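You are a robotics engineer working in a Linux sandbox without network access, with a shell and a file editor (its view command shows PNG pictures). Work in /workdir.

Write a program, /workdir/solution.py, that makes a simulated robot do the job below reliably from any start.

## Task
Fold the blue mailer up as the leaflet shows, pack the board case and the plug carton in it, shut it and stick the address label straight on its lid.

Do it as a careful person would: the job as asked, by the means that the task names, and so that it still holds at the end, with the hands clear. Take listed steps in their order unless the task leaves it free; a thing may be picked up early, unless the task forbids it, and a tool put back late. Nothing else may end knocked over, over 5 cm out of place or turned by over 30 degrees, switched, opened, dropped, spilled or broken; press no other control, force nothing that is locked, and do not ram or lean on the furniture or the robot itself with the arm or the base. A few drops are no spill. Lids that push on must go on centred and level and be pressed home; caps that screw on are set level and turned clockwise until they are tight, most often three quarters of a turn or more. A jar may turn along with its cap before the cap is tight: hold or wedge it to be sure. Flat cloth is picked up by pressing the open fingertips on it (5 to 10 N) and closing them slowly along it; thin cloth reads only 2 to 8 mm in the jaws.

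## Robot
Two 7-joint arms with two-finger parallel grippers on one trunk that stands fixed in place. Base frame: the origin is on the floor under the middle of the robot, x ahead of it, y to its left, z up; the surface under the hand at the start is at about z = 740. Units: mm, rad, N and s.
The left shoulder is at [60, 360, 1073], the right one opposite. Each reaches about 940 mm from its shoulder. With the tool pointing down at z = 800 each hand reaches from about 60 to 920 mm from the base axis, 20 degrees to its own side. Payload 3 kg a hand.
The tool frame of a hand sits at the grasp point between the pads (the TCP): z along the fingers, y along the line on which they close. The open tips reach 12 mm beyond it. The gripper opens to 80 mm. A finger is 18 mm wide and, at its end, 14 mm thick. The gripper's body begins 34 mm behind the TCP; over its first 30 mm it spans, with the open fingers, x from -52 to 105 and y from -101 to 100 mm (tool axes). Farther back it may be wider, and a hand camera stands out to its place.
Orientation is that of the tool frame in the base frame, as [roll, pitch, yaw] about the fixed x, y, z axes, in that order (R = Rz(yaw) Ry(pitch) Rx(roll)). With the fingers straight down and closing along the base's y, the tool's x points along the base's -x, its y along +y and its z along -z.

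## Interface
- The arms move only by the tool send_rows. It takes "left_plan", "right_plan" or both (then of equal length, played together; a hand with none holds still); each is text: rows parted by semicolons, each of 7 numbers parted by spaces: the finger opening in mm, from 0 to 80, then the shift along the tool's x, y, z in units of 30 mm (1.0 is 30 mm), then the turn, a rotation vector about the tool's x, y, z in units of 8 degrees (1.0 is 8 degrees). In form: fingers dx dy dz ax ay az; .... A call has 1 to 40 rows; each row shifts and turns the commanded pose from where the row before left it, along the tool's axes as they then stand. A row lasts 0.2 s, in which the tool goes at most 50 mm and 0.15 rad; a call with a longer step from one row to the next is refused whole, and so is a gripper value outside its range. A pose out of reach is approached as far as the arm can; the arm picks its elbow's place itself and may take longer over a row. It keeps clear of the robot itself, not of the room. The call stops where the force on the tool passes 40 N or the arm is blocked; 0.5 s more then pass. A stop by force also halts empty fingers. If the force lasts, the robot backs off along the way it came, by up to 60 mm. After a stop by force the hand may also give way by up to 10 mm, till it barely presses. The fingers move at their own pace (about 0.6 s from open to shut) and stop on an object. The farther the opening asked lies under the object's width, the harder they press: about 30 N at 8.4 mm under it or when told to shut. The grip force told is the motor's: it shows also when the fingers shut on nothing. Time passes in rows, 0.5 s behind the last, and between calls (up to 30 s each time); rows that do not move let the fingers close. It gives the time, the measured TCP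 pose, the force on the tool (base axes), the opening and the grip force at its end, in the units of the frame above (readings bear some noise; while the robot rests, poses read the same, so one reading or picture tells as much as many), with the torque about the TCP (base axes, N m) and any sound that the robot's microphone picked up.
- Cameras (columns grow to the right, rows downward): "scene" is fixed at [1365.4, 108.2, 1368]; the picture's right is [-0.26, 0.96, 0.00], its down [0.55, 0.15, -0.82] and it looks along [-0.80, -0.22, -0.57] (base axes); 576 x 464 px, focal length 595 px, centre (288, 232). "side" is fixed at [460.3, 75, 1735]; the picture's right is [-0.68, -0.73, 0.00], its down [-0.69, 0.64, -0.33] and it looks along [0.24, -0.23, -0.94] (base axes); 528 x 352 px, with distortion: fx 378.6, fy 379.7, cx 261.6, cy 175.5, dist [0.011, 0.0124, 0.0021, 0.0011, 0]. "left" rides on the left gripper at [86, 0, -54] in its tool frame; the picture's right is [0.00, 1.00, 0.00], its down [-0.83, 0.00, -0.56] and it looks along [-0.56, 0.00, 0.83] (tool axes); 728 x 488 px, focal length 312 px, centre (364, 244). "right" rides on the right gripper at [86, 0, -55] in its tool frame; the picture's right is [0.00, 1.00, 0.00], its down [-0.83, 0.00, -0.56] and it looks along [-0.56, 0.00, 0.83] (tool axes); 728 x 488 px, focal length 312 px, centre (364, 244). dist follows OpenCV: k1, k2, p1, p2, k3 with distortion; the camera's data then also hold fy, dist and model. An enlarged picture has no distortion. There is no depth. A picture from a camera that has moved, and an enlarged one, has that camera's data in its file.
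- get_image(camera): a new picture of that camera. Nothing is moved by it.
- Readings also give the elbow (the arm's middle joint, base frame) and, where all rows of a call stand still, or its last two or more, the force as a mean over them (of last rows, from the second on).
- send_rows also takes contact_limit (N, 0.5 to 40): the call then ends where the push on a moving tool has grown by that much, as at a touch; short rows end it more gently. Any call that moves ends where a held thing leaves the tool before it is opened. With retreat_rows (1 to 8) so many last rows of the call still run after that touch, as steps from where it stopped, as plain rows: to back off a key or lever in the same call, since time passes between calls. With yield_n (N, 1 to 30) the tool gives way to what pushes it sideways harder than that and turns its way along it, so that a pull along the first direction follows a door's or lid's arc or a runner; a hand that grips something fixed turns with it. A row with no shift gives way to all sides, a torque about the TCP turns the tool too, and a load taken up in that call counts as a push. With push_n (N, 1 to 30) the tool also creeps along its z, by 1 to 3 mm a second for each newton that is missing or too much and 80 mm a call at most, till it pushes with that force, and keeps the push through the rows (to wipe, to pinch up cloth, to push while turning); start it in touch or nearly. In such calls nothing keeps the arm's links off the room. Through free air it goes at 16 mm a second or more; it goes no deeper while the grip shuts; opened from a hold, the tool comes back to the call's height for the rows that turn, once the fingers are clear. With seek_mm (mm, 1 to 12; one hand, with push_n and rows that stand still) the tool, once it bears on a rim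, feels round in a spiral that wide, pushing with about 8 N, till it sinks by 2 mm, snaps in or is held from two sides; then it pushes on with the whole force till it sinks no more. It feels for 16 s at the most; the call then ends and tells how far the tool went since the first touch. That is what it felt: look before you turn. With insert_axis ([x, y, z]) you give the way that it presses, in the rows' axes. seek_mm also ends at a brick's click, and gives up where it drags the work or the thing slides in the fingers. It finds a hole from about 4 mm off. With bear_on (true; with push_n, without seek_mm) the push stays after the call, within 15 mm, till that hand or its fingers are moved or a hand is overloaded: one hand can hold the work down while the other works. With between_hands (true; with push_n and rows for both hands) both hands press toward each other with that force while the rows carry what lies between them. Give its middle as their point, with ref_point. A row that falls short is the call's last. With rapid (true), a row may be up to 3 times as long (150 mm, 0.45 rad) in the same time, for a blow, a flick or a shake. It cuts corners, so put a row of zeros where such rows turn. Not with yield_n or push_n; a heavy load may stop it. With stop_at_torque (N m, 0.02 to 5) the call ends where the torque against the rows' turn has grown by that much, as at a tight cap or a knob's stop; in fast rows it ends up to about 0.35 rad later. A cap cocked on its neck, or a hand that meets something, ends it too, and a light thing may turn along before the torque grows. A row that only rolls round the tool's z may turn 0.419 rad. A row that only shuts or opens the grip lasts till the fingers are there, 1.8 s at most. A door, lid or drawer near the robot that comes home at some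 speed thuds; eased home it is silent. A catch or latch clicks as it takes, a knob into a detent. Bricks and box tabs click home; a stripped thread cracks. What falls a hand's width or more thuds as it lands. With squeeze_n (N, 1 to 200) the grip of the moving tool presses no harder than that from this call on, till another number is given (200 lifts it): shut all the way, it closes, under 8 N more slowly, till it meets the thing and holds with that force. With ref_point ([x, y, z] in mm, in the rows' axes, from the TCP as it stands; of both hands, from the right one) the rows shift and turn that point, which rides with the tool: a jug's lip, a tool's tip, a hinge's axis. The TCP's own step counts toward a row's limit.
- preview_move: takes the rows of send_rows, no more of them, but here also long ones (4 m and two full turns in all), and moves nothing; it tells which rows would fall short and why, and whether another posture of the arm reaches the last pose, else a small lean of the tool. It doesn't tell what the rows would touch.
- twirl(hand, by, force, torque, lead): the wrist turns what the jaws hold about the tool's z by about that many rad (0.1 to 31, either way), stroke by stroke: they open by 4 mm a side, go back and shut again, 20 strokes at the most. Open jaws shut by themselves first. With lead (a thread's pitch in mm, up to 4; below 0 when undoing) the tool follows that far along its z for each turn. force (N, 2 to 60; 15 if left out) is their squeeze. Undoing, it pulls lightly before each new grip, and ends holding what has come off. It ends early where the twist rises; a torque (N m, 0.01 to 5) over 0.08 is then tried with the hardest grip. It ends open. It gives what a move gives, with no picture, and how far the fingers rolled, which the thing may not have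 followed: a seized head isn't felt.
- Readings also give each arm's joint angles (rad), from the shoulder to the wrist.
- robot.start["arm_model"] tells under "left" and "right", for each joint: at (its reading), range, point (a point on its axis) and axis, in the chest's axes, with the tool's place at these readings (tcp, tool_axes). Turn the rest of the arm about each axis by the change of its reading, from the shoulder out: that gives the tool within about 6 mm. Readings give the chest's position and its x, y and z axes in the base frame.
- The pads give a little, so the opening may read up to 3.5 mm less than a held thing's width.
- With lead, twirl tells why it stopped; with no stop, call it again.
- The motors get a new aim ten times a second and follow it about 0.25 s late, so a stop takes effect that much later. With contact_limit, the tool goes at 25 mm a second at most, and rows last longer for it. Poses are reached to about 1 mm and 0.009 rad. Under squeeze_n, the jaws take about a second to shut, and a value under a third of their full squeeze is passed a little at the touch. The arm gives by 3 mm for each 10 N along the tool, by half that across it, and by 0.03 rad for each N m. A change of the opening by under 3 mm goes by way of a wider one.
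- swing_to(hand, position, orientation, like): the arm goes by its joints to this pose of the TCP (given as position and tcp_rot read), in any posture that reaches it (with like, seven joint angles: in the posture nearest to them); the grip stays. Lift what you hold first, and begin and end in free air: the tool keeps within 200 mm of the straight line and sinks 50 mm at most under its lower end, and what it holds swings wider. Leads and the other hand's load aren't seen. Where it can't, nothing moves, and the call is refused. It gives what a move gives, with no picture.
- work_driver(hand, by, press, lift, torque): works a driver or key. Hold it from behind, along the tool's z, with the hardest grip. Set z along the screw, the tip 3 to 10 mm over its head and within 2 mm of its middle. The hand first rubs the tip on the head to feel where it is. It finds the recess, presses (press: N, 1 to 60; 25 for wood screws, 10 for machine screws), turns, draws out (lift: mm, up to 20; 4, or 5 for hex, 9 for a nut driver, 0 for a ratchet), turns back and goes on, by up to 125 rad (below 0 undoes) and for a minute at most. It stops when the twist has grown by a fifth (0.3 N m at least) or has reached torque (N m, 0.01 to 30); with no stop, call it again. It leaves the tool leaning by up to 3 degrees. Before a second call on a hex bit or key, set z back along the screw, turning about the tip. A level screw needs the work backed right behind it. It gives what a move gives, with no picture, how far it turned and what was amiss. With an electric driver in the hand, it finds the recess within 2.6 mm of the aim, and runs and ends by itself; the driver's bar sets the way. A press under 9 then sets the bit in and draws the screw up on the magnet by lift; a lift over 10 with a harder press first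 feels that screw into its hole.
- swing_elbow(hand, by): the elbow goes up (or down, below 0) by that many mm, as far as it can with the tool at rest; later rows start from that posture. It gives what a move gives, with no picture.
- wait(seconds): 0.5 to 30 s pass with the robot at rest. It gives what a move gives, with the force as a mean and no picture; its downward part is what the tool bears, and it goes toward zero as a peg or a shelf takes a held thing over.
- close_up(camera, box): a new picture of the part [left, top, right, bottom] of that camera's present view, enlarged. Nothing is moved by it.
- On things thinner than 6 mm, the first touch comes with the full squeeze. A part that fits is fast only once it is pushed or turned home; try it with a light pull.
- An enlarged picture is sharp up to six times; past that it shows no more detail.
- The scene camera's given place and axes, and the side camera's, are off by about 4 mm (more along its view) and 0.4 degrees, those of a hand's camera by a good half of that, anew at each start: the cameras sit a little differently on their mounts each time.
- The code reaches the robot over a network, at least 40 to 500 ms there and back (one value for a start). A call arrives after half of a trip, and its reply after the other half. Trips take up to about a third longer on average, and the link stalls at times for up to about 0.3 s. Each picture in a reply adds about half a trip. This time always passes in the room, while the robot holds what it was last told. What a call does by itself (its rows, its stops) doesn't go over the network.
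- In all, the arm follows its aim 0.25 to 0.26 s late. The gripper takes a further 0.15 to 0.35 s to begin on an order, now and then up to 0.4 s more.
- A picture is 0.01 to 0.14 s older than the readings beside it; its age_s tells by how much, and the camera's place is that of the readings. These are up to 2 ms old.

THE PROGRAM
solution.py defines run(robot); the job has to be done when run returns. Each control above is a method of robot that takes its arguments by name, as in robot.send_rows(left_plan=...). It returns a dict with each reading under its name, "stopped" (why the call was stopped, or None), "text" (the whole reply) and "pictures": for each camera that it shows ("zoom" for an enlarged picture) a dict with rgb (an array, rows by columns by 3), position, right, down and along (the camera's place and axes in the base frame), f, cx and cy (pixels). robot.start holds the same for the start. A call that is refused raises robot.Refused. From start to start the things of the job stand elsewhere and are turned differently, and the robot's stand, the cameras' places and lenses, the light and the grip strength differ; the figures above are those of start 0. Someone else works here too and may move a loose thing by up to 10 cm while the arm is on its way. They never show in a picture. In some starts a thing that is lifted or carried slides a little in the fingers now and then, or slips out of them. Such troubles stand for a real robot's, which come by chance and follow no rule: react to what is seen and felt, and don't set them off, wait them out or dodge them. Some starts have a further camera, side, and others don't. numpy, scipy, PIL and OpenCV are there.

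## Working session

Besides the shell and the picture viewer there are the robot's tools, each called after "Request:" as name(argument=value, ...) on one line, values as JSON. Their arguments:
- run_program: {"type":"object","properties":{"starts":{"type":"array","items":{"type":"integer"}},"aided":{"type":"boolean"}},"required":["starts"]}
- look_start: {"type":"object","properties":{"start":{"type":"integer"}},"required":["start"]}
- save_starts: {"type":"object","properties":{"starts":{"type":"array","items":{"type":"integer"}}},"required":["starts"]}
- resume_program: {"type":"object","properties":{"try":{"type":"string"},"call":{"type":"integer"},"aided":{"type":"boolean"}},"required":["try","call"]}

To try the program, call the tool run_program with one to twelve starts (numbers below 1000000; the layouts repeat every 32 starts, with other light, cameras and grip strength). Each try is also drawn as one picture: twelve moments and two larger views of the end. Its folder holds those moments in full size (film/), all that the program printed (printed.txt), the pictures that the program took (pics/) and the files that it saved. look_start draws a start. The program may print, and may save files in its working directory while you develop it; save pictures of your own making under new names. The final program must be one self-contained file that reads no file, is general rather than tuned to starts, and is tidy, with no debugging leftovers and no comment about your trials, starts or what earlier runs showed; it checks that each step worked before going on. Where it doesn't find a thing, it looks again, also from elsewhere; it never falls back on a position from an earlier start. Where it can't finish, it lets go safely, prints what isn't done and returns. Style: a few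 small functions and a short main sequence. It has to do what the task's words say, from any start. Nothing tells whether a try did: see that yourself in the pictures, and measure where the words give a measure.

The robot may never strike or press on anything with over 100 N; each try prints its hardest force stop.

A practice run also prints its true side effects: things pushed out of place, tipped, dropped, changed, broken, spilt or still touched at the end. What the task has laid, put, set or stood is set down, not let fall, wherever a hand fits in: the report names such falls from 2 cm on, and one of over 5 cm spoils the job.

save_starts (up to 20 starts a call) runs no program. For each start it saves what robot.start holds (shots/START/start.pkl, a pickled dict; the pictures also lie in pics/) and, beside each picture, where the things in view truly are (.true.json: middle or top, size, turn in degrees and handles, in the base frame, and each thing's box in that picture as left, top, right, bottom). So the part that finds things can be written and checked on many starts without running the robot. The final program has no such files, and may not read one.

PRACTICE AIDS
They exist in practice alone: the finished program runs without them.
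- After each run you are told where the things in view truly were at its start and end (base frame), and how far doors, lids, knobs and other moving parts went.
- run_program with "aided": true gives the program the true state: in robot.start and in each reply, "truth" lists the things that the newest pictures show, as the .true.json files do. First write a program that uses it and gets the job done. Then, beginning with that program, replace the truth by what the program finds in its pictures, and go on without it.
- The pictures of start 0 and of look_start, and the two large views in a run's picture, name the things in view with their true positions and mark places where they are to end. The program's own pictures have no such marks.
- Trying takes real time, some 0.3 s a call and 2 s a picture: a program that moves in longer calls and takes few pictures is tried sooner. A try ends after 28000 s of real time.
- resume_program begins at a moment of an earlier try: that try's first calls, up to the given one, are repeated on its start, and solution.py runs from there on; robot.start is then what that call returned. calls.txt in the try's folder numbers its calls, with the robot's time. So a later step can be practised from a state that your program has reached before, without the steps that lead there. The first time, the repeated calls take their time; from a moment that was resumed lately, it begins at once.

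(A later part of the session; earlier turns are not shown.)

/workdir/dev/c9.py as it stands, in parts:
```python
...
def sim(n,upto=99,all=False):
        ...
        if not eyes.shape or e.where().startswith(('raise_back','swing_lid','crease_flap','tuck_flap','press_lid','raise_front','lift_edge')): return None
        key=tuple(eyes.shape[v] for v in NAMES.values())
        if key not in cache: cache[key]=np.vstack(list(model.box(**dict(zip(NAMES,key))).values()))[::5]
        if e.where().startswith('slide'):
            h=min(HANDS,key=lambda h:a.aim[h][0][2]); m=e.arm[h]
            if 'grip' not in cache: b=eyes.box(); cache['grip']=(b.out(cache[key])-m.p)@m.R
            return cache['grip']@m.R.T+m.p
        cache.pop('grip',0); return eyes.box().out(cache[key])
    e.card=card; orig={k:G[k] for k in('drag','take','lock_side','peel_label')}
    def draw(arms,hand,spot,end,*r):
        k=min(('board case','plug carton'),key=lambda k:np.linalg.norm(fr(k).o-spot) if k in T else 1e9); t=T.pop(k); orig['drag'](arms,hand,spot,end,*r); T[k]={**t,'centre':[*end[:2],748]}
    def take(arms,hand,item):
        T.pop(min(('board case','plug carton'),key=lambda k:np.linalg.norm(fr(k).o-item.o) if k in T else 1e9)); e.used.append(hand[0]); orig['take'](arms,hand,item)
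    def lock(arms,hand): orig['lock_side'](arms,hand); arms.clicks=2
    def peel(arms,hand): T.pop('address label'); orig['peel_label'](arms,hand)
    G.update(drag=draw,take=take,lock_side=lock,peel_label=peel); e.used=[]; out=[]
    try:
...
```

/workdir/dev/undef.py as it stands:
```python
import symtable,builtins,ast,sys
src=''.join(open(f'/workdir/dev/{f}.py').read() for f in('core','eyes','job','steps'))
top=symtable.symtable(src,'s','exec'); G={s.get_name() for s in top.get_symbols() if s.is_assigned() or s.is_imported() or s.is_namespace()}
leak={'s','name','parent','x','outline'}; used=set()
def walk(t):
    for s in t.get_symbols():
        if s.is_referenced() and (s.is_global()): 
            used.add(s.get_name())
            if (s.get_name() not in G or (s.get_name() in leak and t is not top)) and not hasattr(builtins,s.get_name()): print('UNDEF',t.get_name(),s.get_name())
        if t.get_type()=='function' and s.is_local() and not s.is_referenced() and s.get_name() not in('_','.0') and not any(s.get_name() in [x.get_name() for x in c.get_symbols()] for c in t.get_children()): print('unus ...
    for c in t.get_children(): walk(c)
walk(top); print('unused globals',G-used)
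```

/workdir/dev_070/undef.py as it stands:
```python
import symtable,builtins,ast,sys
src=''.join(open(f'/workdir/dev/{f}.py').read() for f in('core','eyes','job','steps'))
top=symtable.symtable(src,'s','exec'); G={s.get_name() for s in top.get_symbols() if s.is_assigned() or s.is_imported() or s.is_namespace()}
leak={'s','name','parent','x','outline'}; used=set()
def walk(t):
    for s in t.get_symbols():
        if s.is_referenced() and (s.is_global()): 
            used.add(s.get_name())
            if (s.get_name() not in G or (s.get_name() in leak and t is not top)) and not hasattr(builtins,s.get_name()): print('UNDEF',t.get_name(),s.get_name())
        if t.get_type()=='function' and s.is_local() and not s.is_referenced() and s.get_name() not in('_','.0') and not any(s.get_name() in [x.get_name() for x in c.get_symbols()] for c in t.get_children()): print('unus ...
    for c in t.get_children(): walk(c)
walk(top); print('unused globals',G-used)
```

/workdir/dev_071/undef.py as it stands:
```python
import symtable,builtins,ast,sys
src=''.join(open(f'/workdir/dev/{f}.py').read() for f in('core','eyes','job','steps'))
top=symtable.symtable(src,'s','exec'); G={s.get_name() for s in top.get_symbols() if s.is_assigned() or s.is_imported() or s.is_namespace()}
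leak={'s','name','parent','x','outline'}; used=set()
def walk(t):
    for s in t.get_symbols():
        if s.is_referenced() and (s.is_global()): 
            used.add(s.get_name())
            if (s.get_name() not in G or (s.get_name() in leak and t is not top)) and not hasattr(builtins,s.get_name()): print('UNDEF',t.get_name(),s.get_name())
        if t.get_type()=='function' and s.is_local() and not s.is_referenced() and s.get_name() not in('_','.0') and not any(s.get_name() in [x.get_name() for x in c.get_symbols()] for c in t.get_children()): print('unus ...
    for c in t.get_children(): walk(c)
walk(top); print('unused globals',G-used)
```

```bash
cd /workdir && ./mk; cat runs/072_start321/printed.txt; grep -v "get_image" runs/072_start321/log.txt | cut -c1-150 | head -64
```

```text
step 8
SEE mailer True cpu0 (487,11,-270) err(11,1,0.3) q[0.86] front=90 back=93 lid=-3 flap=0 frontE+=90 backE+=90 side+=90 frontE-=90 backE-=90 side-=90 ||
#4 stand_by<pack t620 L[285. 140. 115.8] g80 f[0.9 -0.1 -0.9]   stops so far: 1, the hardest at 40 N
#5 stand_by<pack t622 R[331.3 -418.9 155.5] g80 f[0.2 -0.1 0.3]   stops so far: 1, the hardest at 40 N
SEE board case cpu1 (783,-237,-124) err(-1,3,-0.5) [0.79, 0.35, 0.83]
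SEE mailer True cpu0 (487,11,-270) err(11,1,0.3) q[0.85] front=90 back=93 lid=-3 flap=1 frontE+=90 backE+=90 side+=90 frontE-=90 backE-=90 side-=90 ||
#12 fetch<pack t630 R[778.7 -243.9 104.8] g80 f[0.5 0. -0.4]   stops so far: 1, the hardest at 40 N
SEE board case cpu1 (781,-241,-124) err(-3,-1,0.0) [0.79, 0.35, 0.85]
#16 lower_round<fetch t634 R[778.6 -247.2 28.1] g80 f[-0.1 0.6 -0.2]   stops so far: 1, the hardest at 40 N
#17 lower_round<fetch t636 R[776.4 -245.1 16.6] g80 f[-0.2 0.1 0.7]  stopped in row 5 (right hand): the force on the tool changed by as much as was as
#18 bear<lower_round t638 R[776.4 -245.1 16.5] g80 f[-1.7 -0.2 4.2]   stops so far: 1, the hardest at 40 N
#19 bear<lower_round t640 R[776.5 -245.2 16.4] g80 f[-1.6 -0.8 6. ]   stops so far: 1, the hardest at 40 N
#20 bear<lower_round t641 R[776.6 -245.2 16.3] g80 f[-2.3 -0.8 7.1]   stops so far: 1, the hardest at 40 N
#21 fetch<pack t643 R[774.2 -247.1 102. ] g79 f[0. 0. 0.5]   stops so far: 1, the hardest at 40 N
SEE board case cpu1 (781,-240,-124) err(-3,-0,0.0) [0.79, 0.18, 0.85]
#25 drag<fetch t651 R[786.1 -248.1 31.9] g0 f[0.4 0.7 0. ]   stops so far: 1, the hardest at 40 N
#26 drag<fetch t653 R[785.3 -248.4 20.7] g0 f[-2.2 -0.9 4.1]   stops so far: 1, the hardest at 40 N
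#27 bear<drag t655 R[785.3 -248.4 20.7] g0 f[-2.7 -0.5 3.6]   stops so far: 1, the hardest at 40 N
#28 bear<drag t656 R[785.3 -248.5 20.7] g0 f[-2.1 -1.1 5. ]   stops so far: 1, the hardest at 40 N
#29 drag<fetch t659 R[809. -256.2 20.7] g0 f[-2.4 -0.4 3. ] C[807,-248,748]/55/0  stops so far: 1, the hardest at 40 N
#30 bear<drag t660 R[809. -256.2 20.6] g0 f[-3.1 -0.3 5.5]   stops so far: 1, the hardest at 40 N
#31 drag<fetch t662 R[833.7 -262. 20.5] g0 f[-3.2 0.4 10.1] C[828,-250,748]/65/0  stops so far: 1, the hardest at 40 N
#32 bear<drag t664 R[833.7 -262. 20.5] g0 f[-0.1 0.5 5.9]   stops so far: 1, the hardest at 40 N
#33 drag<fetch t666 R[831.5 -266. 113. ] g0 f[-0.7 0.9 1. ]   stops so far: 1, the hardest at 40 N
SEE board case cpu1 (829,-252,-116) err(1,-2,-0.5) [0.77, 0.22, 0.83]
#37 fetch<pack t674 R[826.7 -258.2 106.6] g80 f[0.5 -0.6 0.4]   stops so far: 1, the hardest at 40 N
SEE board case cpu1 (825,-251,-115) err(-3,-1,0.2) [0.8, 0.22, 0.85]
#41 lower_round<fetch t678 R[824. -258.5 30.9] g80 f[0.1 0.2 0.3]   stops so far: 1, the hardest at 40 N
#42 lower_round<fetch t680 R[820.4 -256.6 6.3] g80 f[-0.5 -0.6 -0.5]   stops so far: 1, the hardest at 40 N
#43 take<pack t683 R[822.2 -257.3 6.4] g54 f[-0.6 0.8 2.9] C[826,-249,748]/65/0  stops so far: 1, the hardest at 40 N
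#44 take<pack t685 R[822.8 -258.6 91.4] g54 f[-0.8 0.2 -1. ] C[826,-251,833]/65/0  stops so far: 1, the hardest at 40 N
#45 pack t690 R[-253.4 9.9 92.3] g54 f[-0.7 0.9 -1.1] Or=90 C[487,-242,834]/0/0 efr=90  stops so far: 1, the hardest at 40 N
SEE mailer True cpu0 (487,12,-270) err(11,2,0.2) q[0.7] front=90 back=93 lid=-3 flap=1 frontE+=90 backE+=90 side+=90 frontE-=90 backE-=90 side-=90 || 
#49 put_in<pack t696 R[-31.4 8.2 79.9] g54 f[0.4 0.1 -0.7] F=90 C[488,-20,822]/0/0  stops so far: 1, the hardest at 40 N
#50 put_in<pack t699 R[-29.4 3.6 25. ] g54 f[0.6 0.3 0. ] M[476,10,743]/90/1 C[492,-18,767]/0/0  stops so far: 1, the hardest at 40 N
#51 put_in<pack t700 R[-28.9 5.7 20.5] g54 f[0.4 0.1 -0.4] M[476,10,741]/90/0 C[490,-17,763]/0/0  stops so far: 1, the hardest at 40 N
#52 put_in<pack t702 R[-27.8 6.1 19. ] g54 f[0.8 0.4 -0.2] C[490,-16,761]/0/0  stops so far: 1, the hardest at 40 N
#53 put_in<pack t704 R[-29.7 6.7 16.6] g54 f[0.4 0.5 0.8] C[489,-18,759]/0/0  stops so far: 1, the hardest at 40 N
#54 put_in<pack t706 R[-29.8 6.2 16.3] g54 f[0. 3.2 4.7] C[490,-18,758]/0/0  stops so far: 1, the hardest at 40 N
#55 put_in<pack t708 R[-30.1 6. 16.2] g63 f[0.1 -0.7 0.8] M[476,8,741]/91/0 C[490,-19,751]/0/0  stops so far: 1, the hardest at 40 N
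#56 put_in<pack t710 R[-29.2 18.6 99.9] g80 f[0.5 0.1 0.1]   stops so far: 1, the hardest at 40 N
SEE board case cpu0 (489,-18,-180) err(-1,1,0.2) [0.58, 0.0, 0.87]
#60 pack t715 R[-256.4 9.5 95.6] g80 f[0.2 0.3 0.5]   stops so far: 1, the hardest at 40 N
SEE mailer True cpu0 (488,10,-269) err(12,2,-0.3) q[0.69] front=90 back=93 lid=-4 flap=1 frontE+=90 backE+=90 side+=90 frontE-=90 backE-=90 side-=90 |
#64 stand_by<pack t719 L[285. 140.1 115.8] g80 f[1.1 0.7 0.7]   stops so far: 1, the hardest at 40 N
#65 stand_by<pack t722 R[332.5 -419.5 153.5] g80 f[0.3 -0.1 -0.2]   stops so far: 1, the hardest at 40 N
SEE plug carton cpu1 (714,-239,84) err(-2,3,0.0) [0.93, 0.52, 0.95]
SEE mailer True cpu0 (488,9,-269) err(12,1,-0.2) q[0.85] front=90 back=93 lid=-4 flap=1 frontE+=90 backE+=90 side+=90 frontE-=90 backE-=90 side-=90 ||
#72 fetch<pack t730 R[713.3 -245.1 106.9] g80 f[0.8 0.7 -0.2]   stops so far: 1, the hardest at 40 N
SEE plug carton cpu1 (724,-239,84) err(8,3,0.0) [0.92, 0.47, 0.49]
#76 lower_round<fetch t735 R[722.7 -244.5 30.9] g80 f[0.1 0.1 0.2]   stops so far: 1, the hardest at 40 N
#77 lower_round<fetch t737 R[723.1 -244.8 5.9] g80 f[-0.1 -1.1 -0.4]   stops so far: 1, the hardest at 40 N
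#78 take<pack t740 R[723.1 -244.8 6. ] g39 f[0.9 0.5 0.1] C[723,-243,748]/-96/0  stops so far: 1, the hardest at 40 N
#79 take<pack t742 R[724.7 -246.3 92.3] g39 f[-0.2 0.2 -1. ] C[725,-245,834]/-96/0  stops so far: 1, the hardest at 40 N
#80 pack t747 R[-256.8 9.6 89.7] g39 f[-0.3 0.5 -0.5] q[1.1 0.2 -0.7 2.6 0.4 0.3 -0. ] C[483,-247,832]/-179/0  stops so far: 1, the hardest at 40 N
SEE mailer True cpu0 (488,10,-269) err(12,2,-0.3) q[0.69] front=90 back=93 lid=-4 flap=2 frontE+=90 backE+=90 side+=90 frontE-=90 backE-=90 side-=90 |
#84 put_in<pack t753 R[35.8 6.5 82.1] g39 f[0.4 -0.3 -0.3] M[476,9,742]/91/0 C[490,-19,752]/0/0 C[482,45,824]/-179/0  stops so far: 1, the hardest at 
#85 raise_elbow<put_in elbow right t755 [ 1.3  0.5 -0.5  2.1  0.4  0.5  0.5] -> [ 1.2  0.5 -0.4  2.1  0.3  0.5  0.6] 
#86 put_in<pack t757 R[38. 8.4 26. ] g39 f[-1.3 0.2 -0.7] M[476,9,741]/91/0 C[490,-19,751]/0/0 C[480,48,768]/-179/0  stops so far: 1, the hardest at 4
#87 put_in<pack t759 R[36.8 6.6 19.4] g39 f[0.6 -0. -0.3] C[482,46,762]/-179/0  stops so far: 1, the hardest at 40 N
#88 put_in<pack t761 R[36.7 6.5 17.4] g39 f[-0.5 0.5 0.9] C[482,46,760]/-179/0  stops so far: 1, the hardest at 40 N
#89 put_in<pack t763 R[37.4 5.9 16.7] g39 f[0.5 -0.6 0.9] C[483,47,759]/-179/0  stops so far: 1, the hardest at 40 N
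#90 put_in<pack t765 R[37.9 5.5 16.2] g39 f[-0.7 1.4 6.3] C[483,47,758]/-179/1  stops so far: 1, the hardest at 40 N
#91 put_in<pack t767 R[37.8 5.5 16. ] g49 f[-0.2 0.1 -0.5] M[477,13,741]/91/0 C[491,-22,751]/2/0 C[483,51,751]/-179/0  stops so far: 1, the hardest at
```

```bash
cd /workdir && ./mk && python3 dev/undef.py | grep -v "^unused"; sed -i "s/orig={k:G\[k\] for k in('drag','take'/orig={k:G[k] for k in('drag','take'/" dev/c9.py; time W=600 dev/em 1 14 25 18; echo; diff <(cat dev_071/{core,eyes,job,steps}.py) solution.py | grep -c '^[<>]'; awk 'length>135' solution.py | wc -l; grep -n "log(\|pickle\|open(" solution.py; rm -rf dev_073; cp -r dev dev_073
```

```text
== 1 t1096 calls 391['r', 'r'] fold_front raise_front: arms=9(palm/palm#24) table=1(l.palm#24) turn_ears_in1 slide: card=4(l.wrist#48)
== 14 t1131 calls 380['l', 'l'] fold_front lift_edge: arms=25(cam/wrist#18) fold_front raise_front: arms=9(palm/palm#26) table=1(l.palm#26) turn_ears_in-1 slide: card=9(l.wrist#112) roll_side-1 raise_side: joint=2(lq7#135) turn_round pinch_side: card=11(l.wrist#177) turn_round slide: card=10(l.wrist#179) pack54 fetch: card=13(l.wrist#193) pack54 drag: card=3(l.fore#195) shut_lid crease_flap: arms=17(wrist/wrist#300) shut_lid tuck_flap: arms=28(wrist/wrist#312)
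== 25 t1074 calls 362['r', 'l'] fold_front crease_back: arms=38(cam/wrist#19) fold_front lift_edge: arms=13(cam/wrist#18) fold_front raise_front: arms=9(palm/palm#26) table=1(l.palm#26) turn_ears_in1 slide: card=-3(l.wrist#51) turn_ears_in1 fold_ears: feeder=10(r.fing#54) roll_side1 let_go: card=10(l.wrist#109)
== 18 t1134 calls 401['l', 'l'] fold_front crease_back: feeder=10(r.palm#12) fold_front raise_front: arms=18(palm/palm#27) table=1(l.palm#27) roll_side1 roll_side: arms=27(shoulder/wrist#118) turn_ears_in-1 slide: card=9(l.wrist#121) turn_ears_in-1 fold_ears: joint=8(lq7#137) roll_side-1 raise_side: jump=-73(lq1#144) joint=1(lq7#144) turn_round pinch_side: card=13(l.wrist#200) turn_round slide: card=10(l.wrist#202) pack54 let_go: jump=-46(lq3#215) joint=11(lq4#215) pack54 leave_front: joint=11(lq4#217) pack54 put_in: jump=-64(lq5#242) turn_wings_in grip_front: joint=9(lq4#286) turn_wings_in pi

77
7
real	0m9.968s
user	0m17.839s
sys	0m0.376s
```

Request:
run_program(starts=[353,356,357,358,359,360,362,363,364,367,377,382])

```text
start 353: the program ran to its end; ended at 908 s after 463 calls; force stops 0; side effects: none; picture: runs/073_start353/film.png
truly, at the start (base frame, mm): blue mailer middle [559.0, 6.0, 741.0], turned 173.0 degrees; board case middle [825.0, -239.0, 748.0], turned -91.0 degrees; blue mailer inside top [558.0, 2.0, 743.0], turned 173.0 degrees; plug carton middle [716.0, -242.0, 748.0], turned 84.0 degrees; address label middle [366.0, -193.0, 815.0], turned 173.0 degrees; leaflet middle [676.0, -426.0, 873.0], turned 180.0 degrees; blue mailer front wall middle [570.0, 91.0, 741.0], turned to 0.0 degrees (shut 90.0, open 0.0); blue mailer right front ear middle [456.0, 105.0, 741.0], turned to -0.0 degrees (shut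 90.0, open 0.0); blue mailer left front ear middle [683.0, 76.0, 741.0], turned to -0.0 degrees (shut 90.0, open 0.0); blue mailer right outer wall middle [437.0, 22.0, 741.0], turned to -0.0 degrees (shut 90.0, open 0.0); blue mailer right wall top middle [404.0, 26.0, 741.0], turned to 0.0 degrees (shut 90.0, open 0.0); blue mailer tuck flap middle [526.0, -243.0, 741.0], turned to -0.0 degrees (shut 90.0, open 0.0); blue mailer left outer wall middle [681.0, -9.0, 741.0], turned to -0.0 degrees (shut 90.0, open 0.0); label feeder middle [361.0, -233.0, 777.0], turned 173.0 degrees; blue mailer back wall middle [548.0, -79.0, 741.0], turned to -0.0 degrees (shut 90.0, open 0.0); blue mailer right inner wall middle [372.0, 31.0, 741.0], turned to 0.0 degrees (shut 90.0, open 0.0)
truly, at the end (base frame, mm): blue mailer middle [565.0, 5.0, 741.0], turned -88.0 degrees; board case middle [572.0, -31.0, 751.0], turned -178.0 degrees; blue mailer inside top [569.0, 5.0, 743.0], turned -88.0 degrees; plug carton middle [567.0, 42.0, 751.0], turned 3.0 degrees; address label middle [573.0, -17.0, 800.0], turned -87.0 degrees; blue mailer left wall top middle [563.0, 95.0, 800.0], turned to 91.6 degrees (shut 90.0, open 0.0); blue mailer left outer wall middle [562.0, 99.0, 771.0], turned to 89.5 degrees (shut 90.0, open 0.0); blue mailer left front ear middle [531.0, 94.0, 770.0], turned to 89.5 degrees (shut 90.0, open 0.0); blue mailer left lid wing middle [565.0, 84.0, 777.0], turned to 98.9 degrees (shut 90.0, open 0.0); blue mailer left inner wall middle [563.0, 92.0, 771.0], turned to 87.7 degrees (shut 90.0, open 0.0); blue mailer left back ear middle [594.0, 96.0, 770.0], turned to 89.5 degrees (shut 90.0, open 0.0); blue mailer right wall top middle [568.0,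 -85.0, 801.0], turned to 88.6 degrees (shut 90.0, open 0.0); blue mailer right outer wall middle [568.0, -88.0, 771.0], turned to 89.5 degrees (shut 90.0, open 0.0); blue mailer right back ear middle [600.0, -84.0, 770.0], turned to 89.5 degrees (shut 90.0, open 0.0); blue mailer right inner wall middle [568.0, -81.0, 772.0], turned to 90.7 degrees (shut 90.0, open 0.0); blue mailer right lid wing middle [570.0, -73.0, 777.0], turned to 99.5 degrees (shut 90.0, open 0.0)
truly, parts that move: blue mailer front wall turns from 90 (shut) to 0 (open) degrees: 0 at the start, 0 to 146.3 on the way, 89.1 at the end; blue mailer right front ear turns from 90 (shut) to 0 (open) degrees: -0 at the start, -27.8 to 162.4 on the way, 89.5 at the end; blue mailer left front ear turns from 90 (shut) to 0 (open) degrees: -0 at the start, -27.8 to 157.1 on the way, 89.5 at the end; blue mailer right outer wall turns from 90 (shut) to 0 (open) degrees: -0 at the start, -0.2 to 90.4 on the way, 89.5 at the end; blue mailer right wall top turns from 90 (shut) to 0 (open) degrees: 0 at the start, -0.4 to 98.3 on the way, 88.6 at the end; blue mailer tuck flap turns from 90 (shut) to 0 (open) degrees: -0 at the start, -0 to 116.1 on the way, 86.7 at the end; blue mailer left outer wall turns from 90 (shut) to 0 (open) degrees: -0 at the start, -0.2 to 90.4 on the way, 89.5 at the end; blue mailer back wall turns from 90 (shut) to 0 (open) degrees: -0 at the start, -0 to 161.5 on the way, 89.7 at the end
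The mailer is packed, shut and labelled.

start 356: the program ran to its end; ended at 921 s after 487 calls; force stops 0; side effects: none; picture: runs/073_start356/film.png
truly, at the start (base frame, mm): blue mailer middle [629.0, -22.0, 741.0], turned 160.0 degrees; board case middle [793.0, -232.0, 748.0], turned 128.0 degrees; blue mailer inside top [627.0, -25.0, 743.0], turned 160.0 degrees; plug carton middle [810.0, 75.0, 748.0], turned 42.0 degrees; address label middle [353.0, -140.0, 815.0], turned 179.0 degrees; leaflet middle [645.0, -433.0, 873.0], turned 180.0 degrees; blue mailer tuck flap middle [543.0, -258.0, 741.0], turned to -0.0 degrees (shut 90.0, open 0.0); blue mailer right front ear middle [550.0, 97.0, 741.0], turned to -0.0 degrees (shut 90.0, open 0.0); blue mailer lid middle [571.0, -182.0, 741.0], turned to -0.0 degrees (shut 90.0, open 0.0); blue mailer left lid wing middle [668.0, -218.0, 741.0], turned to 0.0 degrees (shut 90.0, open 0.0); blue mailer front wall middle [658.0, 59.0, 741.0], turned to 0.0 degrees (shut 90.0, open 0.0); blue mailer right lid wing middle [473.0, -147.0, 741.0], turned to 0.0 degrees (shut 90.0, open 0.0); label feeder middle [352.0, -181.0, 777.0], turned 179.0 degrees; blue mailer back wall middle [599.0, -103.0, 741.0], turned to -0.0 degrees (shut 90.0, open 0.0); blue mailer right outer wall middle [513.0, 20.0, 741.0], turned to -0.0 degrees (shut 90.0, open 0.0); blue mailer left back ear middle [708.0, -141.0, 741.0], turned to 0.0 degrees (shut 90.0, open 0.0)
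truly, at the end (base frame, mm): blue mailer middle [551.0, 2.0, 741.0], turned -89.0 degrees; board case middle [552.0, -33.0, 751.0], turned -179.0 degrees; blue mailer inside top [555.0, 2.0, 743.0], turned -89.0 degrees; plug carton middle [551.0, 38.0, 751.0], turned 1.0 degrees; address label middle [554.0, -20.0, 800.0], turned -88.0 degrees; blue mailer left wall top middle [549.0, 92.0, 801.0], turned to 86.0 degrees (shut 90.0, open 0.0); blue mailer left outer wall middle [549.0, 96.0, 771.0], turned to 89.5 degrees (shut 90.0, open 0.0); blue mailer left front ear middle [517.0, 92.0, 770.0], turned to 89.5 degrees (shut 90.0, open 0.0); blue mailer left inner wall middle [550.0, 89.0, 772.0], turned to 93.3 degrees (shut 90.0, open 0.0); blue mailer left lid wing middle [551.0, 81.0, 777.0], turned to 98.6 degrees (shut 90.0, open 0.0); blue mailer left back ear middle [581.0, 93.0, 769.0], turned to 89.5 degrees (shut 90.0, open 0.0); blue mailer right wall top middle [553.0, -88.0, 800.0], turned to 92.9 degrees (shut 90.0, open 0.0); blue mailer right outer wall middle [553.0, -91.0, 771.0], turned to 89.5 degrees (shut 90.0, open 0.0); blue mailer right back ear middle [584.0, -87.0, 769.0], turned to 89.5 degrees (shut 90.0, open 0.0); blue mailer right inner wall middle [553.0, -84.0, 771.0], turned to 86.4 degrees (shut 90.0, open 0.0); blue mailer right lid wing middle [554.0, -76.0, 777.0], turned to 98.7 degrees (shut 90.0, open 0.0)
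truly, parts that move: blue mailer tuck flap turns from 90 (shut) to 0 (open) degrees: -0 at the start, -0 to 116.2 on the way, 87.5 at the end; blue mailer right front ear turns from 90 (shut) to 0 (open) degrees: -0 at the start, -23.7 to 167.2 on the way, 89.5 at the end; blue mailer lid turns from 90 (shut) to 0 (open) degrees: -0 at the start, -6 to 93.5 on the way, 92 at the end; blue mailer left lid wing turns from 90 (shut) to 0 (open) degrees: 0 at the start, 0 to 172 on the way, 98.6 at the end; blue mailer front wall turns from 90 (shut) to 0 (open) degrees: 0 at the start, 0 to 144.8 on the way, 89 at the end; blue mailer right lid wing turns from 90 (shut) to 0 (open) degrees: 0 at the start, -2.1 to 172 on the way, 98.7 at the end; blue mailer back wall turns from 90 (shut) to 0 (open) degrees: -0 at the start, -0 to 160.9 on the way, 90.4 at the end; blue mailer right outer wall turns from 90 (shut) to 0 (open) degrees: -0 at the start, -0.2 to 90.4 on the way, 89.5 at the end
The mailer is packed, shut and labelled.

start 357: the program ran to its end; ended at 1146 s after 494 calls; force stops 0; side effects: none; picture: runs/073_start357/film.png
truly, at the start (base frame, mm): blue mailer middle [609.0, -22.0, 741.0], turned -161.0 degrees; board case middle [838.0, -265.0, 748.0], turned -131.0 degrees; blue mailer inside top [610.0, -26.0, 743.0], turned -161.0 degrees; plug carton middle [837.0, -89.0, 748.0], turned -111.0 degrees; address label middle [366.0, -217.0, 815.0], turned 179.0 degrees; label feeder middle [365.0, -258.0, 777.0], turned 179.0 degrees; blue mailer right lid wing middle [568.0, -218.0, 741.0], turned to 0.0 degrees (shut 90.0, open 0.0); leaflet middle [645.0, -433.0, 873.0], turned 180.0 degrees; blue mailer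 right back ear middle [529.0, -140.0, 741.0], turned to 0.0 degrees (shut 90.0, open 0.0); blue mailer front wall middle [581.0, 59.0, 741.0], turned to 0.0 degrees (shut 90.0, open 0.0); blue mailer lid middle [665.0, -183.0, 741.0], turned to -0.0 degrees (shut 90.0, open 0.0); blue mailer tuck flap middle [692.0, -259.0, 741.0], turned to -0.0 degrees (shut 90.0, open 0.0); blue mailer right inner wall middle [432.0, -84.0, 741.0], turned to 0.0 degrees (shut 90.0, open 0.0); blue mailer right wall top middle [462.0, -74.0, 741.0], turned to 0.0 degrees (shut 90.0, open 0.0); blue mailer right outer wall middle [493.0, -63.0, 741.0], turned to -0.0 degrees (shut 90.0, open 0.0); blue mailer left front ear middle [690.0, 96.0, 741.0], turned to -0.0 degrees (shut 90.0, open 0.0)
truly, at the end (base frame, mm): blue mailer middle [562.0, 4.0, 741.0], turned -89.0 degrees; board case middle [564.0, -32.0, 751.0], turned -178.0 degrees; plug carton middle [563.0, 39.0, 751.0], turned -179.0 degrees; address label middle [561.0, -18.0, 800.0], turned -89.0 degrees; blue mailer left wall top middle [561.0, 94.0, 801.0], turned to 86.5 degrees (shut 90.0, open 0.0); blue mailer left outer wall middle [561.0, 97.0, 771.0], turned to 89.5 degrees (shut 90.0, open 0.0); blue mailer left front ear middle [529.0, 93.0, 770.0], turned to 89.5 degrees (shut 90.0, open 0.0); blue mailer left inner wall middle [561.0, 90.0, 772.0], turned to 92.8 degrees (shut 90.0, open 0.0); blue mailer left lid wing middle [562.0, 82.0, 777.0], turned to 100.5 degrees (shut 90.0, open 0.0); blue mailer left back ear middle [592.0, 94.0, 769.0], turned to 89.5 degrees (shut 90.0, open 0.0); blue mailer right wall top middle [564.0, -87.0, 801.0], turned to 85.7 degrees (shut 90.0, open 0.0); blue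 mailer right outer wall middle [564.0, -90.0, 771.0], turned to 89.5 degrees (shut 90.0, open 0.0); blue mailer right back ear middle [595.0, -86.0, 769.0], turned to 89.5 degrees (shut 90.0, open 0.0); blue mailer right inner wall middle [564.0, -83.0, 772.0], turned to 93.6 degrees (shut 90.0, open 0.0); blue mailer right lid wing middle [565.0, -75.0, 777.0], turned to 100.0 degrees (shut 90.0, open 0.0); blue mailer lid middle [563.0, 4.0, 798.0], turned to 91.8 degrees (shut 90.0, open 0.0)
truly, parts that move: blue mailer right lid wing turns from 90 (shut) to 0 (open) degrees: 0 at the start, -1.6 to 172 on the way, 100 at the end; blue mailer right back ear turns from 90 (shut) to 0 (open) degrees: 0 at the start, -73.3 to 152.3 on the way, 89.5 at the end; blue mailer front wall turns from 90 (shut) to 0 (open) degrees: 0 at the start, 0 to 145.2 on the way, 89 at the end; blue mailer lid turns from 90 (shut) to 0 (open) degrees: -0 at the start, -5.8 to 95.5 on the way, 91.8 at the end; blue mailer tuck flap turns from 90 (shut) to 0 (open) degrees: -0 at the start, -0 to 114.8 on the way, 87.7 at the end; blue mailer right inner wall turns from 90 (shut) to 0 (open) degrees: 0 at the start, 0 to 112.6 on the way, 93.6 at the end; blue mailer right wall top turns from 90 (shut) to 0 (open) degrees: 0 at the start, -0.4 to 98.7 on the way, 85.7 at the end; blue mailer right outer wall turns from 90 (shut) to 0 (open) degrees: -0 at the start, -0 to 90.5 on the way, 89.5 at the end
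The mailer is packed, shut and labelled.

start 358: the program ran to its end; ended at 1043 s after 522 calls; force stops 1, the hardest at 40 N; side effects: none; picture: runs/073_start358/film.png
truly, at the start (base frame, mm): blue mailer middle [631.0, -26.0, 741.0], turned 158.0 degrees; board case middle [790.0, -223.0, 748.0], turned 113.0 degrees; blue mailer inside top [629.0, -30.0, 743.0], turned 158.0 degrees; plug carton middle [843.0, 35.0, 748.0], turned -79.0 degrees; address label middle [349.0, -183.0, 815.0], turned -177.0 degrees; leaflet middle [645.0, -433.0, 873.0], turned 180.0 degrees; blue mailer tuck flap middle [536.0, -258.0, 741.0], turned to -0.0 degrees (shut 90.0, open 0.0); blue mailer right front ear middle [557.0, 96.0, 741.0], turned to -0.0 degrees (shut 90.0, open 0.0); label feeder middle [351.0, -224.0, 777.0], turned -177.0 degrees; blue mailer lid middle [566.0, -184.0, 741.0], turned to -0.0 degrees (shut 90.0, open 0.0); blue mailer left lid wing middle [662.0, -224.0, 741.0], turned to 0.0 degrees (shut 90.0, open 0.0); blue mailer right wall top middle [486.0, 33.0, 741.0], turned to 0.0 degrees (shut 90.0, open 0.0); blue mailer right inner wall middle [457.0, 45.0, 741.0], turned to 0.0 degrees (shut 90.0, open 0.0); blue mailer front wall middle [663.0, 54.0, 741.0], turned to 0.0 degrees (shut 90.0, open 0.0); blue mailer right outer wall middle [517.0, 21.0, 741.0], turned to -0.0 degrees (shut 90.0, open 0.0); blue mailer right lid wing middle [470.0, -145.0, 741.0], turned to 0.0 degrees (shut 90.0, open 0.0)
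truly, at the end (base frame, mm): blue mailer middle [540.0, 5.0, 741.0], turned -90.0 degrees; board case middle [545.0, -29.0, 751.0], turned -180.0 degrees; blue mailer inside top [544.0, 5.0, 743.0], turned -90.0 degrees; plug carton middle [542.0, 42.0, 751.0], turned 0.0 degrees; address label middle [546.0, -16.0, 800.0], turned -90.0 degrees; blue mailer left wall top middle [540.0, 95.0, 801.0], turned to 88.1 degrees (shut 90.0, open 0.0); blue mailer left outer wall middle [540.0, 99.0, 771.0], turned to 89.5 degrees (shut 90.0, open 0.0); blue mailer left front ear middle [508.0, 95.0, 770.0], turned to 89.5 degrees (shut 90.0, open 0.0); blue mailer left inner wall middle [540.0, 92.0, 772.0], turned to 91.2 degrees (shut 90.0, open 0.0); blue mailer left lid wing middle [541.0, 83.0, 777.0], turned to 100.0 degrees (shut 90.0, open 0.0); blue mailer left back ear middle [571.0, 95.0, 769.0], turned to 89.5 degrees (shut 90.0, open 0.0); blue mailer right wall top middle [539.0, -85.0, 801.0], turned to 90.0 degrees (shut 90.0, open 0.0); blue mailer right outer wall middle [539.0, -88.0, 771.0], turned to 89.5 degrees (shut 90.0, open 0.0); blue mailer right back ear middle [571.0, -85.0, 769.0], turned to 89.5 degrees (shut 90.0, open 0.0); blue mailer right inner wall middle [539.0, -81.0, 772.0], turned to 89.3 degrees (shut 90.0, open 0.0); blue mailer right lid wing middle [541.0, -73.0, 777.0], turned to 100.0 degrees (shut 90.0, open 0.0)
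truly, parts that move: blue mailer tuck flap turns from 90 (shut) to 0 (open) degrees: -0 at the start, -0 to 115.6 on the way, 87.5 at the end; blue mailer right front ear turns from 90 (shut) to 0 (open) degrees: -0 at the start, -26 to 164.6 on the way, 89.5 at the end; blue mailer lid turns from 90 (shut) to 0 (open) degrees: -0 at the start, -5.4 to 95.1 on the way, 92 at the end; blue mailer left lid wing turns from 90 (shut) to 0 (open) degrees: 0 at the start, 0 to 172 on the way, 100 at the end; blue mailer right wall top turns from 90 (shut) to 0 (open) degrees: 0 at the start, -0.4 to 98.8 on the way, 90 at the end; blue mailer right inner wall turns from 90 (shut) to 0 (open) degrees: 0 at the start, 0 to 106.8 on the way, 89.3 at the end; blue mailer front wall turns from 90 (shut) to 0 (open) degrees: 0 at the start, 0 to 145.7 on the way, 89 at the end; blue mailer right outer wall turns from 90 (shut) to 0 (open) degrees: -0 at the start, -0.1 to 90.4 on the way, 89.5 at the end
The mailer is packed, shut and labelled.

start 359: the program ran to its end; ended at 908 s after 484 calls; force stops 0; side effects: none; picture: runs/073_start359/film.png
truly, at the start (base frame, mm): blue mailer middle [585.0, -74.0, 741.0], turned 176.0 degrees; board case middle [813.0, -234.0, 748.0], turned -127.0 degrees; blue mailer inside top [584.0, -78.0, 743.0], turned 176.0 degrees; plug carton middle [843.0, 14.0, 748.0], turned -157.0 degrees; address label middle [365.0, -246.0, 815.0], turned -176.0 degrees; leaflet middle [657.0, -485.0, 873.0], turned 180.0 degrees; blue mailer tuck flap middle [566.0, -324.0, 741.0], turned to -0.0 degrees (shut 90.0, open 0.0); blue mailer right front ear middle [477.0, 20.0, 741.0], turned to -0.0 degrees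 (shut 90.0, open 0.0); label feeder middle [369.0, -287.0, 777.0], turned -176.0 degrees; blue mailer lid middle [572.0, -243.0, 741.0], turned to -0.0 degrees (shut 90.0, open 0.0); blue mailer right lid wing middle [468.0, -236.0, 741.0], turned to 0.0 degrees (shut 90.0, open 0.0); blue mailer front wall middle [591.0, 12.0, 741.0], turned to 0.0 degrees (shut 90.0, open 0.0); blue mailer right outer wall middle [462.0, -64.0, 741.0], turned to -0.0 degrees (shut 90.0, open 0.0); blue mailer right wall top middle [429.0, -62.0, 741.0], turned to 0.0 degrees (shut 90.0, open 0.0); blue mailer left lid wing middle [675.0, -252.0, 741.0], turned to 0.0 degrees (shut 90.0, open 0.0); blue mailer right inner wall middle [397.0, -59.0, 741.0], turned to 0.0 degrees (shut 90.0, open 0.0)
truly, at the end (base frame, mm): blue mailer middle [565.0, -47.0, 741.0], turned -89.0 degrees; board case middle [566.0, -78.0, 751.0], turned -180.0 degrees; blue mailer inside top [569.0, -47.0, 743.0], turned -89.0 degrees; plug carton middle [565.0, -9.0, 751.0], turned -179.0 degrees; address label middle [568.0, -68.0, 800.0], turned -89.0 degrees; blue mailer left wall top middle [564.0, 44.0, 801.0], turned to 86.7 degrees (shut 90.0, open 0.0); blue mailer left outer wall middle [564.0, 47.0, 771.0], turned to 89.5 degrees (shut 90.0, open 0.0); blue mailer left front ear middle [532.0, 43.0, 770.0], turned to 89.5 degrees (shut 90.0, open 0.0); blue mailer left inner wall middle [564.0, 40.0, 772.0], turned to 92.6 degrees (shut 90.0, open 0.0); blue mailer left lid wing middle [566.0, 32.0, 777.0], turned to 99.2 degrees (shut 90.0, open 0.0); blue mailer left back ear middle [595.0, 44.0, 770.0], turned to 89.5 degrees (shut 90.0, open 0.0); blue mailer right wall top middle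 [566.0, -137.0, 801.0], turned to 89.4 degrees (shut 90.0, open 0.0); blue mailer right outer wall middle [566.0, -140.0, 771.0], turned to 89.5 degrees (shut 90.0, open 0.0); blue mailer right back ear middle [597.0, -136.0, 770.0], turned to 89.5 degrees (shut 90.0, open 0.0); blue mailer right inner wall middle [565.0, -133.0, 772.0], turned to 89.9 degrees (shut 90.0, open 0.0); blue mailer right lid wing middle [567.0, -125.0, 777.0], turned to 99.4 degrees (shut 90.0, open 0.0)
truly, parts that move: blue mailer tuck flap turns from 90 (shut) to 0 (open) degrees: -0 at the start, -0 to 112.9 on the way, 86.6 at the end; blue mailer right front ear turns from 90 (shut) to 0 (open) degrees: -0 at the start, -23.4 to 161.3 on the way, 89.5 at the end; blue mailer lid turns from 90 (shut) to 0 (open) degrees: -0 at the start, -5.3 to 97.5 on the way, 92.8 at the end; blue mailer right lid wing turns from 90 (shut) to 0 (open) degrees: 0 at the start, -2.2 to 172 on the way, 99.4 at the end; blue mailer front wall turns from 90 (shut) to 0 (open) degrees: 0 at the start, 0 to 144.7 on the way, 90.2 at the end; blue mailer right outer wall turns from 90 (shut) to 0 (open) degrees: -0 at the start, -0.2 to 90.5 on the way, 89.5 at the end; blue mailer right wall top turns from 90 (shut) to 0 (open) degrees: 0 at the start, -0.4 to 99.1 on the way, 89.4 at the end; blue mailer left lid wing turns from 90 (shut) to 0 (open) degrees: 0 at the start, 0 to 172 on the way, 99.2 at the end
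The mailer is packed, shut and labelled.

start 360: the program ran to its end; ended at 1036 s after 520 calls; force stops 1, the hardest at 40 N; side effects: none; picture: runs/073_start360/film.png
truly, at the start (base frame, mm): blue mailer middle [619.0, 4.0, 741.0], turned -178.0 degrees; board case middle [810.0, -221.0, 748.0], turned -125.0 degrees; blue mailer inside top [619.0, 0.0, 743.0], turned -178.0 degrees; plug carton middle [832.0, -107.0, 748.0], turned -48.0 degrees; address label middle [362.0, -171.0, 815.0], turned -166.0 degrees; leaflet middle [645.0, -433.0, 873.0], turned 180.0 degrees; blue mailer right front ear middle [501.0, 85.0, 741.0], turned to -0.0 degrees (shut 90.0, open 0.0); blue mailer front wall middle [616.0, 90.0, 741.0], turned to 0.0 degrees (shut 90.0, open 0.0); blue mailer right outer wall middle [496.0, 0.0, 741.0], turned to -0.0 degrees (shut 90.0, open 0.0); blue mailer right wall top middle [463.0, -1.0, 741.0], turned to 0.0 degrees (shut 90.0, open 0.0); blue mailer tuck flap middle [627.0, -247.0, 741.0], turned to -0.0 degrees (shut 90.0, open 0.0); blue mailer right inner wall middle [431.0, -2.0, 741.0], turned to 0.0 degrees (shut 90.0, open 0.0); blue mailer right lid wing middle [521.0, -171.0, 741.0], turned to 0.0 degrees (shut 90.0, open 0.0); blue mailer right back ear middle [507.0, -84.0, 741.0], turned to 0.0 degrees (shut 90.0, open 0.0); label feeder middle [372.0, -211.0, 777.0], turned -166.0 degrees; blue mailer lid middle [624.0, -166.0, 741.0], turned to -0.0 degrees (shut 90.0, open 0.0)
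truly, at the end (base frame, mm): blue mailer middle [560.0, 5.0, 741.0], turned -89.0 degrees; board case middle [559.0, -26.0, 751.0], turned -179.0 degrees; blue mailer inside top [564.0, 5.0, 743.0], turned -89.0 degrees; plug carton middle [561.0, 42.0, 751.0], turned 1.0 degrees; address label middle [565.0, -18.0, 800.0], turned -88.0 degrees; blue mailer left wall top middle [559.0, 95.0, 801.0], turned to 87.4 degrees (shut 90.0, open 0.0); blue mailer left outer wall middle [559.0, 99.0, 771.0], turned to 89.5 degrees (shut 90.0, open 0.0); blue mailer left front ear middle [527.0, 95.0, 770.0], turned to 89.5 degrees (shut 90.0, open 0.0); blue mailer left inner wall middle [559.0, 92.0, 772.0], turned to 91.9 degrees (shut 90.0, open 0.0); blue mailer left lid wing middle [561.0, 84.0, 777.0], turned to 99.4 degrees (shut 90.0, open 0.0); blue mailer left back ear middle [590.0, 96.0, 770.0], turned to 89.5 degrees (shut 90.0, open 0.0); blue mailer right wall top middle [562.0, -85.0, 801.0], turned to 89.8 degrees (shut 90.0, open 0.0); blue mailer right outer wall middle [562.0, -88.0, 771.0], turned to 89.5 degrees (shut 90.0, open 0.0); blue mailer right back ear middle [593.0, -84.0, 770.0], turned to 89.5 degrees (shut 90.0, open 0.0); blue mailer right inner wall middle [562.0, -81.0, 772.0], turned to 89.5 degrees (shut 90.0, open 0.0); blue mailer right lid wing middle [563.0, -73.0, 777.0], turned to 99.1 degrees (shut 90.0, open 0.0)
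truly, parts that move: blue mailer right front ear turns from 90 (shut) to 0 (open) degrees: -0 at the start, -26.5 to 163.8 on the way, 89.5 at the end; blue mailer front wall turns from 90 (shut) to 0 (open) degrees: 0 at the start, 0 to 145.8 on the way, 89 at the end; blue mailer right outer wall turns from 90 (shut) to 0 (open) degrees: -0 at the start, -0.8 to 90.4 on the way, 89.5 at the end; blue mailer right wall top turns from 90 (shut) to 0 (open) degrees: 0 at the start, -0.5 to 98.9 on the way, 89.8 at the end; blue mailer tuck flap turns from 90 (shut) to 0 (open) degrees: -0 at the start, -0 to 115.8 on the way, 87.3 at the end; blue mailer right inner wall turns from 90 (shut) to 0 (open) degrees: 0 at the start, 0 to 105.1 on the way, 89.5 at the end; blue mailer right lid wing turns from 90 (shut) to 0 (open) degrees: 0 at the start, -1.9 to 172 on the way, 99.1 at the end; blue mailer right back ear turns from 90 (shut) to 0 (open) degrees: 0 at the start, -72.5 to 149.6 on the way, 89.5 at the end
Trouble in packing the plug carton: the plug carton has slipped out of the fingers
The mailer is packed, shut and labelled.

start 362: the program ran to its end; ended at 972 s after 486 calls; force stops 0; side effects: none; picture: runs/073_start362/film.png
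truly, at the start (base frame, mm): blue mailer middle [639.0, -13.0, 741.0], turned 174.0 degrees; board case middle [830.0, -219.0, 748.0], turned 111.0 degrees; blue mailer inside top [639.0, -17.0, 743.0], turned 174.0 degrees; plug carton middle [906.0, -125.0, 748.0], turned -159.0 degrees; address label middle [398.0, -223.0, 815.0], turned -178.0 degrees; leaflet middle [697.0, -431.0, 873.0], turned -179.0 degrees; blue mailer front wall middle [649.0, 73.0, 741.0], turned to 0.0 degrees (shut 90.0, open 0.0); blue mailer tuck flap middle [612.0, -262.0, 741.0], turned to -0.0 degrees (shut 90.0, open 0.0); blue mailer right front ear middle [535.0, 84.0, 741.0], turned to -0.0 degrees (shut 90.0, open 0.0); blue mailer lid middle [621.0, -182.0, 741.0], turned to -0.0 degrees (shut 90.0, open 0.0); blue mailer left front ear middle [763.0, 59.0, 741.0], turned to -0.0 degrees (shut 90.0, open 0.0); blue mailer left lid wing middle [724.0, -194.0, 741.0], turned to 0.0 degrees (shut 90.0, open 0.0); blue mailer right lid wing middle [518.0, -171.0, 741.0], turned to 0.0 degrees (shut 90.0, open 0.0); label feeder middle [400.0, -264.0, 777.0], turned -178.0 degrees; blue mailer right outer wall middle [517.0, 1.0, 741.0], turned to -0.0 degrees (shut 90.0, open 0.0); blue mailer right wall top middle [485.0, 5.0, 741.0], turned to 0.0 degrees (shut 90.0, open 0.0)
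truly, at the end (base frame, mm): blue mailer middle [600.0, 7.0, 741.0], turned -89.0 degrees; board case middle [603.0, -28.0, 751.0], turned -179.0 degrees; blue mailer inside top [604.0, 7.0, 743.0], turned -89.0 degrees; plug carton middle [602.0, 45.0, 751.0], turned -178.0 degrees; address label middle [603.0, -15.0, 800.0], turned -89.0 degrees; blue mailer left wall top middle [597.0, 98.0, 800.0], turned to 91.8 degrees (shut 90.0, open 0.0); blue mailer left outer wall middle [597.0, 101.0, 771.0], turned to 89.5 degrees (shut 90.0, open 0.0); blue mailer left front ear middle [565.0, 97.0, 770.0], turned to 89.5 degrees (shut 90.0, open 0.0); blue mailer left lid wing middle [599.0, 86.0, 777.0], turned to 99.7 degrees (shut 90.0, open 0.0); blue mailer left inner wall middle [597.0, 94.0, 771.0], turned to 87.5 degrees (shut 90.0, open 0.0); blue mailer left back ear middle [629.0, 98.0, 770.0], turned to 89.5 degrees (shut 90.0, open 0.0); blue mailer right wall top middle [602.0, -83.0, 801.0], turned to 89.1 degrees (shut 90.0, open 0.0); blue mailer right outer wall middle [602.0, -86.0, 771.0], turned to 89.5 degrees (shut 90.0, open 0.0); blue mailer right back ear middle [633.0, -82.0, 770.0], turned to 89.5 degrees (shut 90.0, open 0.0); blue mailer right inner wall middle [602.0, -79.0, 772.0], turned to 90.2 degrees (shut 90.0, open 0.0); blue mailer right lid wing middle [603.0, -71.0, 777.0], turned to 99.2 degrees (shut 90.0, open 0.0)
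truly, parts that move: blue mailer front wall turns from 90 (shut) to 0 (open) degrees: 0 at the start, 0 to 145.1 on the way, 89.2 at the end; blue mailer tuck flap turns from 90 (shut) to 0 (open) degrees: -0 at the start, -0 to 114 on the way, 86.8 at the end; blue mailer right front ear turns from 90 (shut) to 0 (open) degrees: -0 at the start, -24.4 to 162.9 on the way, 89.5 at the end; blue mailer lid turns from 90 (shut) to 0 (open) degrees: -0 at the start, -5.8 to 96.5 on the way, 92.6 at the end; blue mailer left front ear turns from 90 (shut) to 0 (open) degrees: -0 at the start, -24.4 to 157 on the way, 89.5 at the end; blue mailer left lid wing turns from 90 (shut) to 0 (open) degrees: 0 at the start, 0 to 172 on the way, 99.7 at the end; blue mailer right lid wing turns from 90 (shut) to 0 (open) degrees: 0 at the start, -2 to 172 on the way, 99.2 at the end; blue mailer right outer wall turns from 90 (shut) to 0 (open) degrees: -0 at the start, -0.1 to 90.4 on the way, 89.5 at the end
The mailer is packed, shut and labelled.

start 363: the program ran to its end; ended at 957 s after 504 calls; force stops 0; side effects: none; picture: runs/073_start363/film.png
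truly, at the start (base frame, mm): blue mailer middle [575.0, -16.0, 741.0], turned -168.0 degrees; board case middle [774.0, -242.0, 748.0], turned -176.0 degrees; blue mailer inside top [576.0, -20.0, 743.0], turned -168.0 degrees; plug carton middle [791.0, -90.0, 748.0], turned -20.0 degrees; address label middle [365.0, -208.0, 815.0], turned -166.0 degrees; leaflet middle [645.0, -433.0, 873.0], turned 180.0 degrees; blue mailer left front ear middle [670.0, 90.0, 741.0], turned to -0.0 degrees (shut 90.0, open 0.0); blue mailer front wall middle [557.0, 67.0, 741.0], turned to 0.0 degrees (shut 90.0, open 0.0); blue mailer left outer wall middle [695.0, 9.0, 741.0], turned to -0.0 degrees (shut 90.0, open 0.0); blue mailer tuck flap middle [628.0, -262.0, 741.0], turned to -0.0 degrees (shut 90.0, open 0.0); blue mailer left wall top middle [728.0, 16.0, 741.0], turned to 0.0 degrees (shut 90.0, open 0.0); blue mailer left inner wall middle [759.0, 23.0, 741.0], turned to 0.0 degrees (shut 90.0, open 0.0); label feeder middle [375.0, -248.0, 777.0], turned -166.0 degrees; blue mailer right lid wing middle [510.0, -206.0, 741.0], turned to 0.0 degrees (shut 90.0, open 0.0); blue mailer lid middle [611.0, -183.0, 741.0], turned to -0.0 degrees (shut 90.0, open 0.0); blue mailer left back ear middle [705.0, -75.0, 741.0], turned to 0.0 degrees (shut 90.0, open 0.0)
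truly, at the end (base frame, mm): blue mailer middle [566.0, 8.0, 741.0], turned -89.0 degrees; board case middle [571.0, -27.0, 751.0], turned -180.0 degrees; blue mailer inside top [570.0, 8.0, 743.0], turned -89.0 degrees; plug carton middle [569.0, 44.0, 751.0], turned 1.0 degrees; address label middle [571.0, -13.0, 800.0], turned -89.0 degrees; blue mailer left wall top middle [565.0, 98.0, 801.0], turned to 87.2 degrees (shut 90.0, open 0.0); blue mailer left outer wall middle [565.0, 101.0, 771.0], turned to 89.5 degrees (shut 90.0, open 0.0); blue mailer left front ear middle [533.0, 97.0, 770.0], turned to 89.5 degrees (shut 90.0, open 0.0); blue mailer left inner wall middle [565.0, 94.0, 772.0], turned to 92.1 degrees (shut 90.0, open 0.0); blue mailer left lid wing middle [566.0, 86.0, 777.0], turned to 99.1 degrees (shut 90.0, open 0.0); blue mailer left back ear middle [596.0, 98.0, 770.0], turned to 89.5 degrees (shut 90.0, open 0.0); blue mailer right wall top middle [567.0, -83.0, 800.0], turned to 91.5 degrees (shut 90.0, open 0.0); blue mailer right outer wall middle [567.0, -86.0, 771.0], turned to 89.5 degrees (shut 90.0, open 0.0); blue mailer right back ear middle [598.0, -82.0, 770.0], turned to 89.5 degrees (shut 90.0, open 0.0); blue mailer right inner wall middle [567.0, -79.0, 771.0], turned to 87.8 degrees (shut 90.0, open 0.0); blue mailer right lid wing middle [568.0, -71.0, 777.0], turned to 99.5 degrees (shut 90.0, open 0.0)
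truly, parts that move: blue mailer left front ear turns from 90 (shut) to 0 (open) degrees: -0 at the start, -26.4 to 153.6 on the way, 89.5 at the end; blue mailer front wall turns from 90 (shut) to 0 (open) degrees: 0 at the start, 0 to 145.8 on the way, 89 at the end; blue mailer left outer wall turns from 90 (shut) to 0 (open) degrees: -0 at the start, -0.1 to 90.4 on the way, 89.5 at the end; blue mailer tuck flap turns from 90 (shut) to 0 (open) degrees: -0 at the start, -0 to 116.1 on the way, 87.2 at the end; blue mailer left wall top turns from 90 (shut) to 0 (open) degrees: 0 at the start, 0 to 98.2 on the way, 87.2 at the end; blue mailer left inner wall turns from 90 (shut) to 0 (open) degrees: 0 at the start, 0 to 107.7 on the way, 92.1 at the end; blue mailer right lid wing turns from 90 (shut) to 0 (open) degrees: 0 at the start, -4.2 to 172 on the way, 99.5 at the end; blue mailer lid turns from 90 (shut) to 0 (open) degrees: -0 at the start, -6.3 to 95.7 on the way, 92.2 at the end
Trouble in packing the plug carton: the plug carton has slipped out of the fingers
The mailer is packed, shut and labelled.

start 364: the program ran to its end; ended at 1107 s after 522 calls; force stops 0; side effects: none; picture: runs/073_start364/film.png
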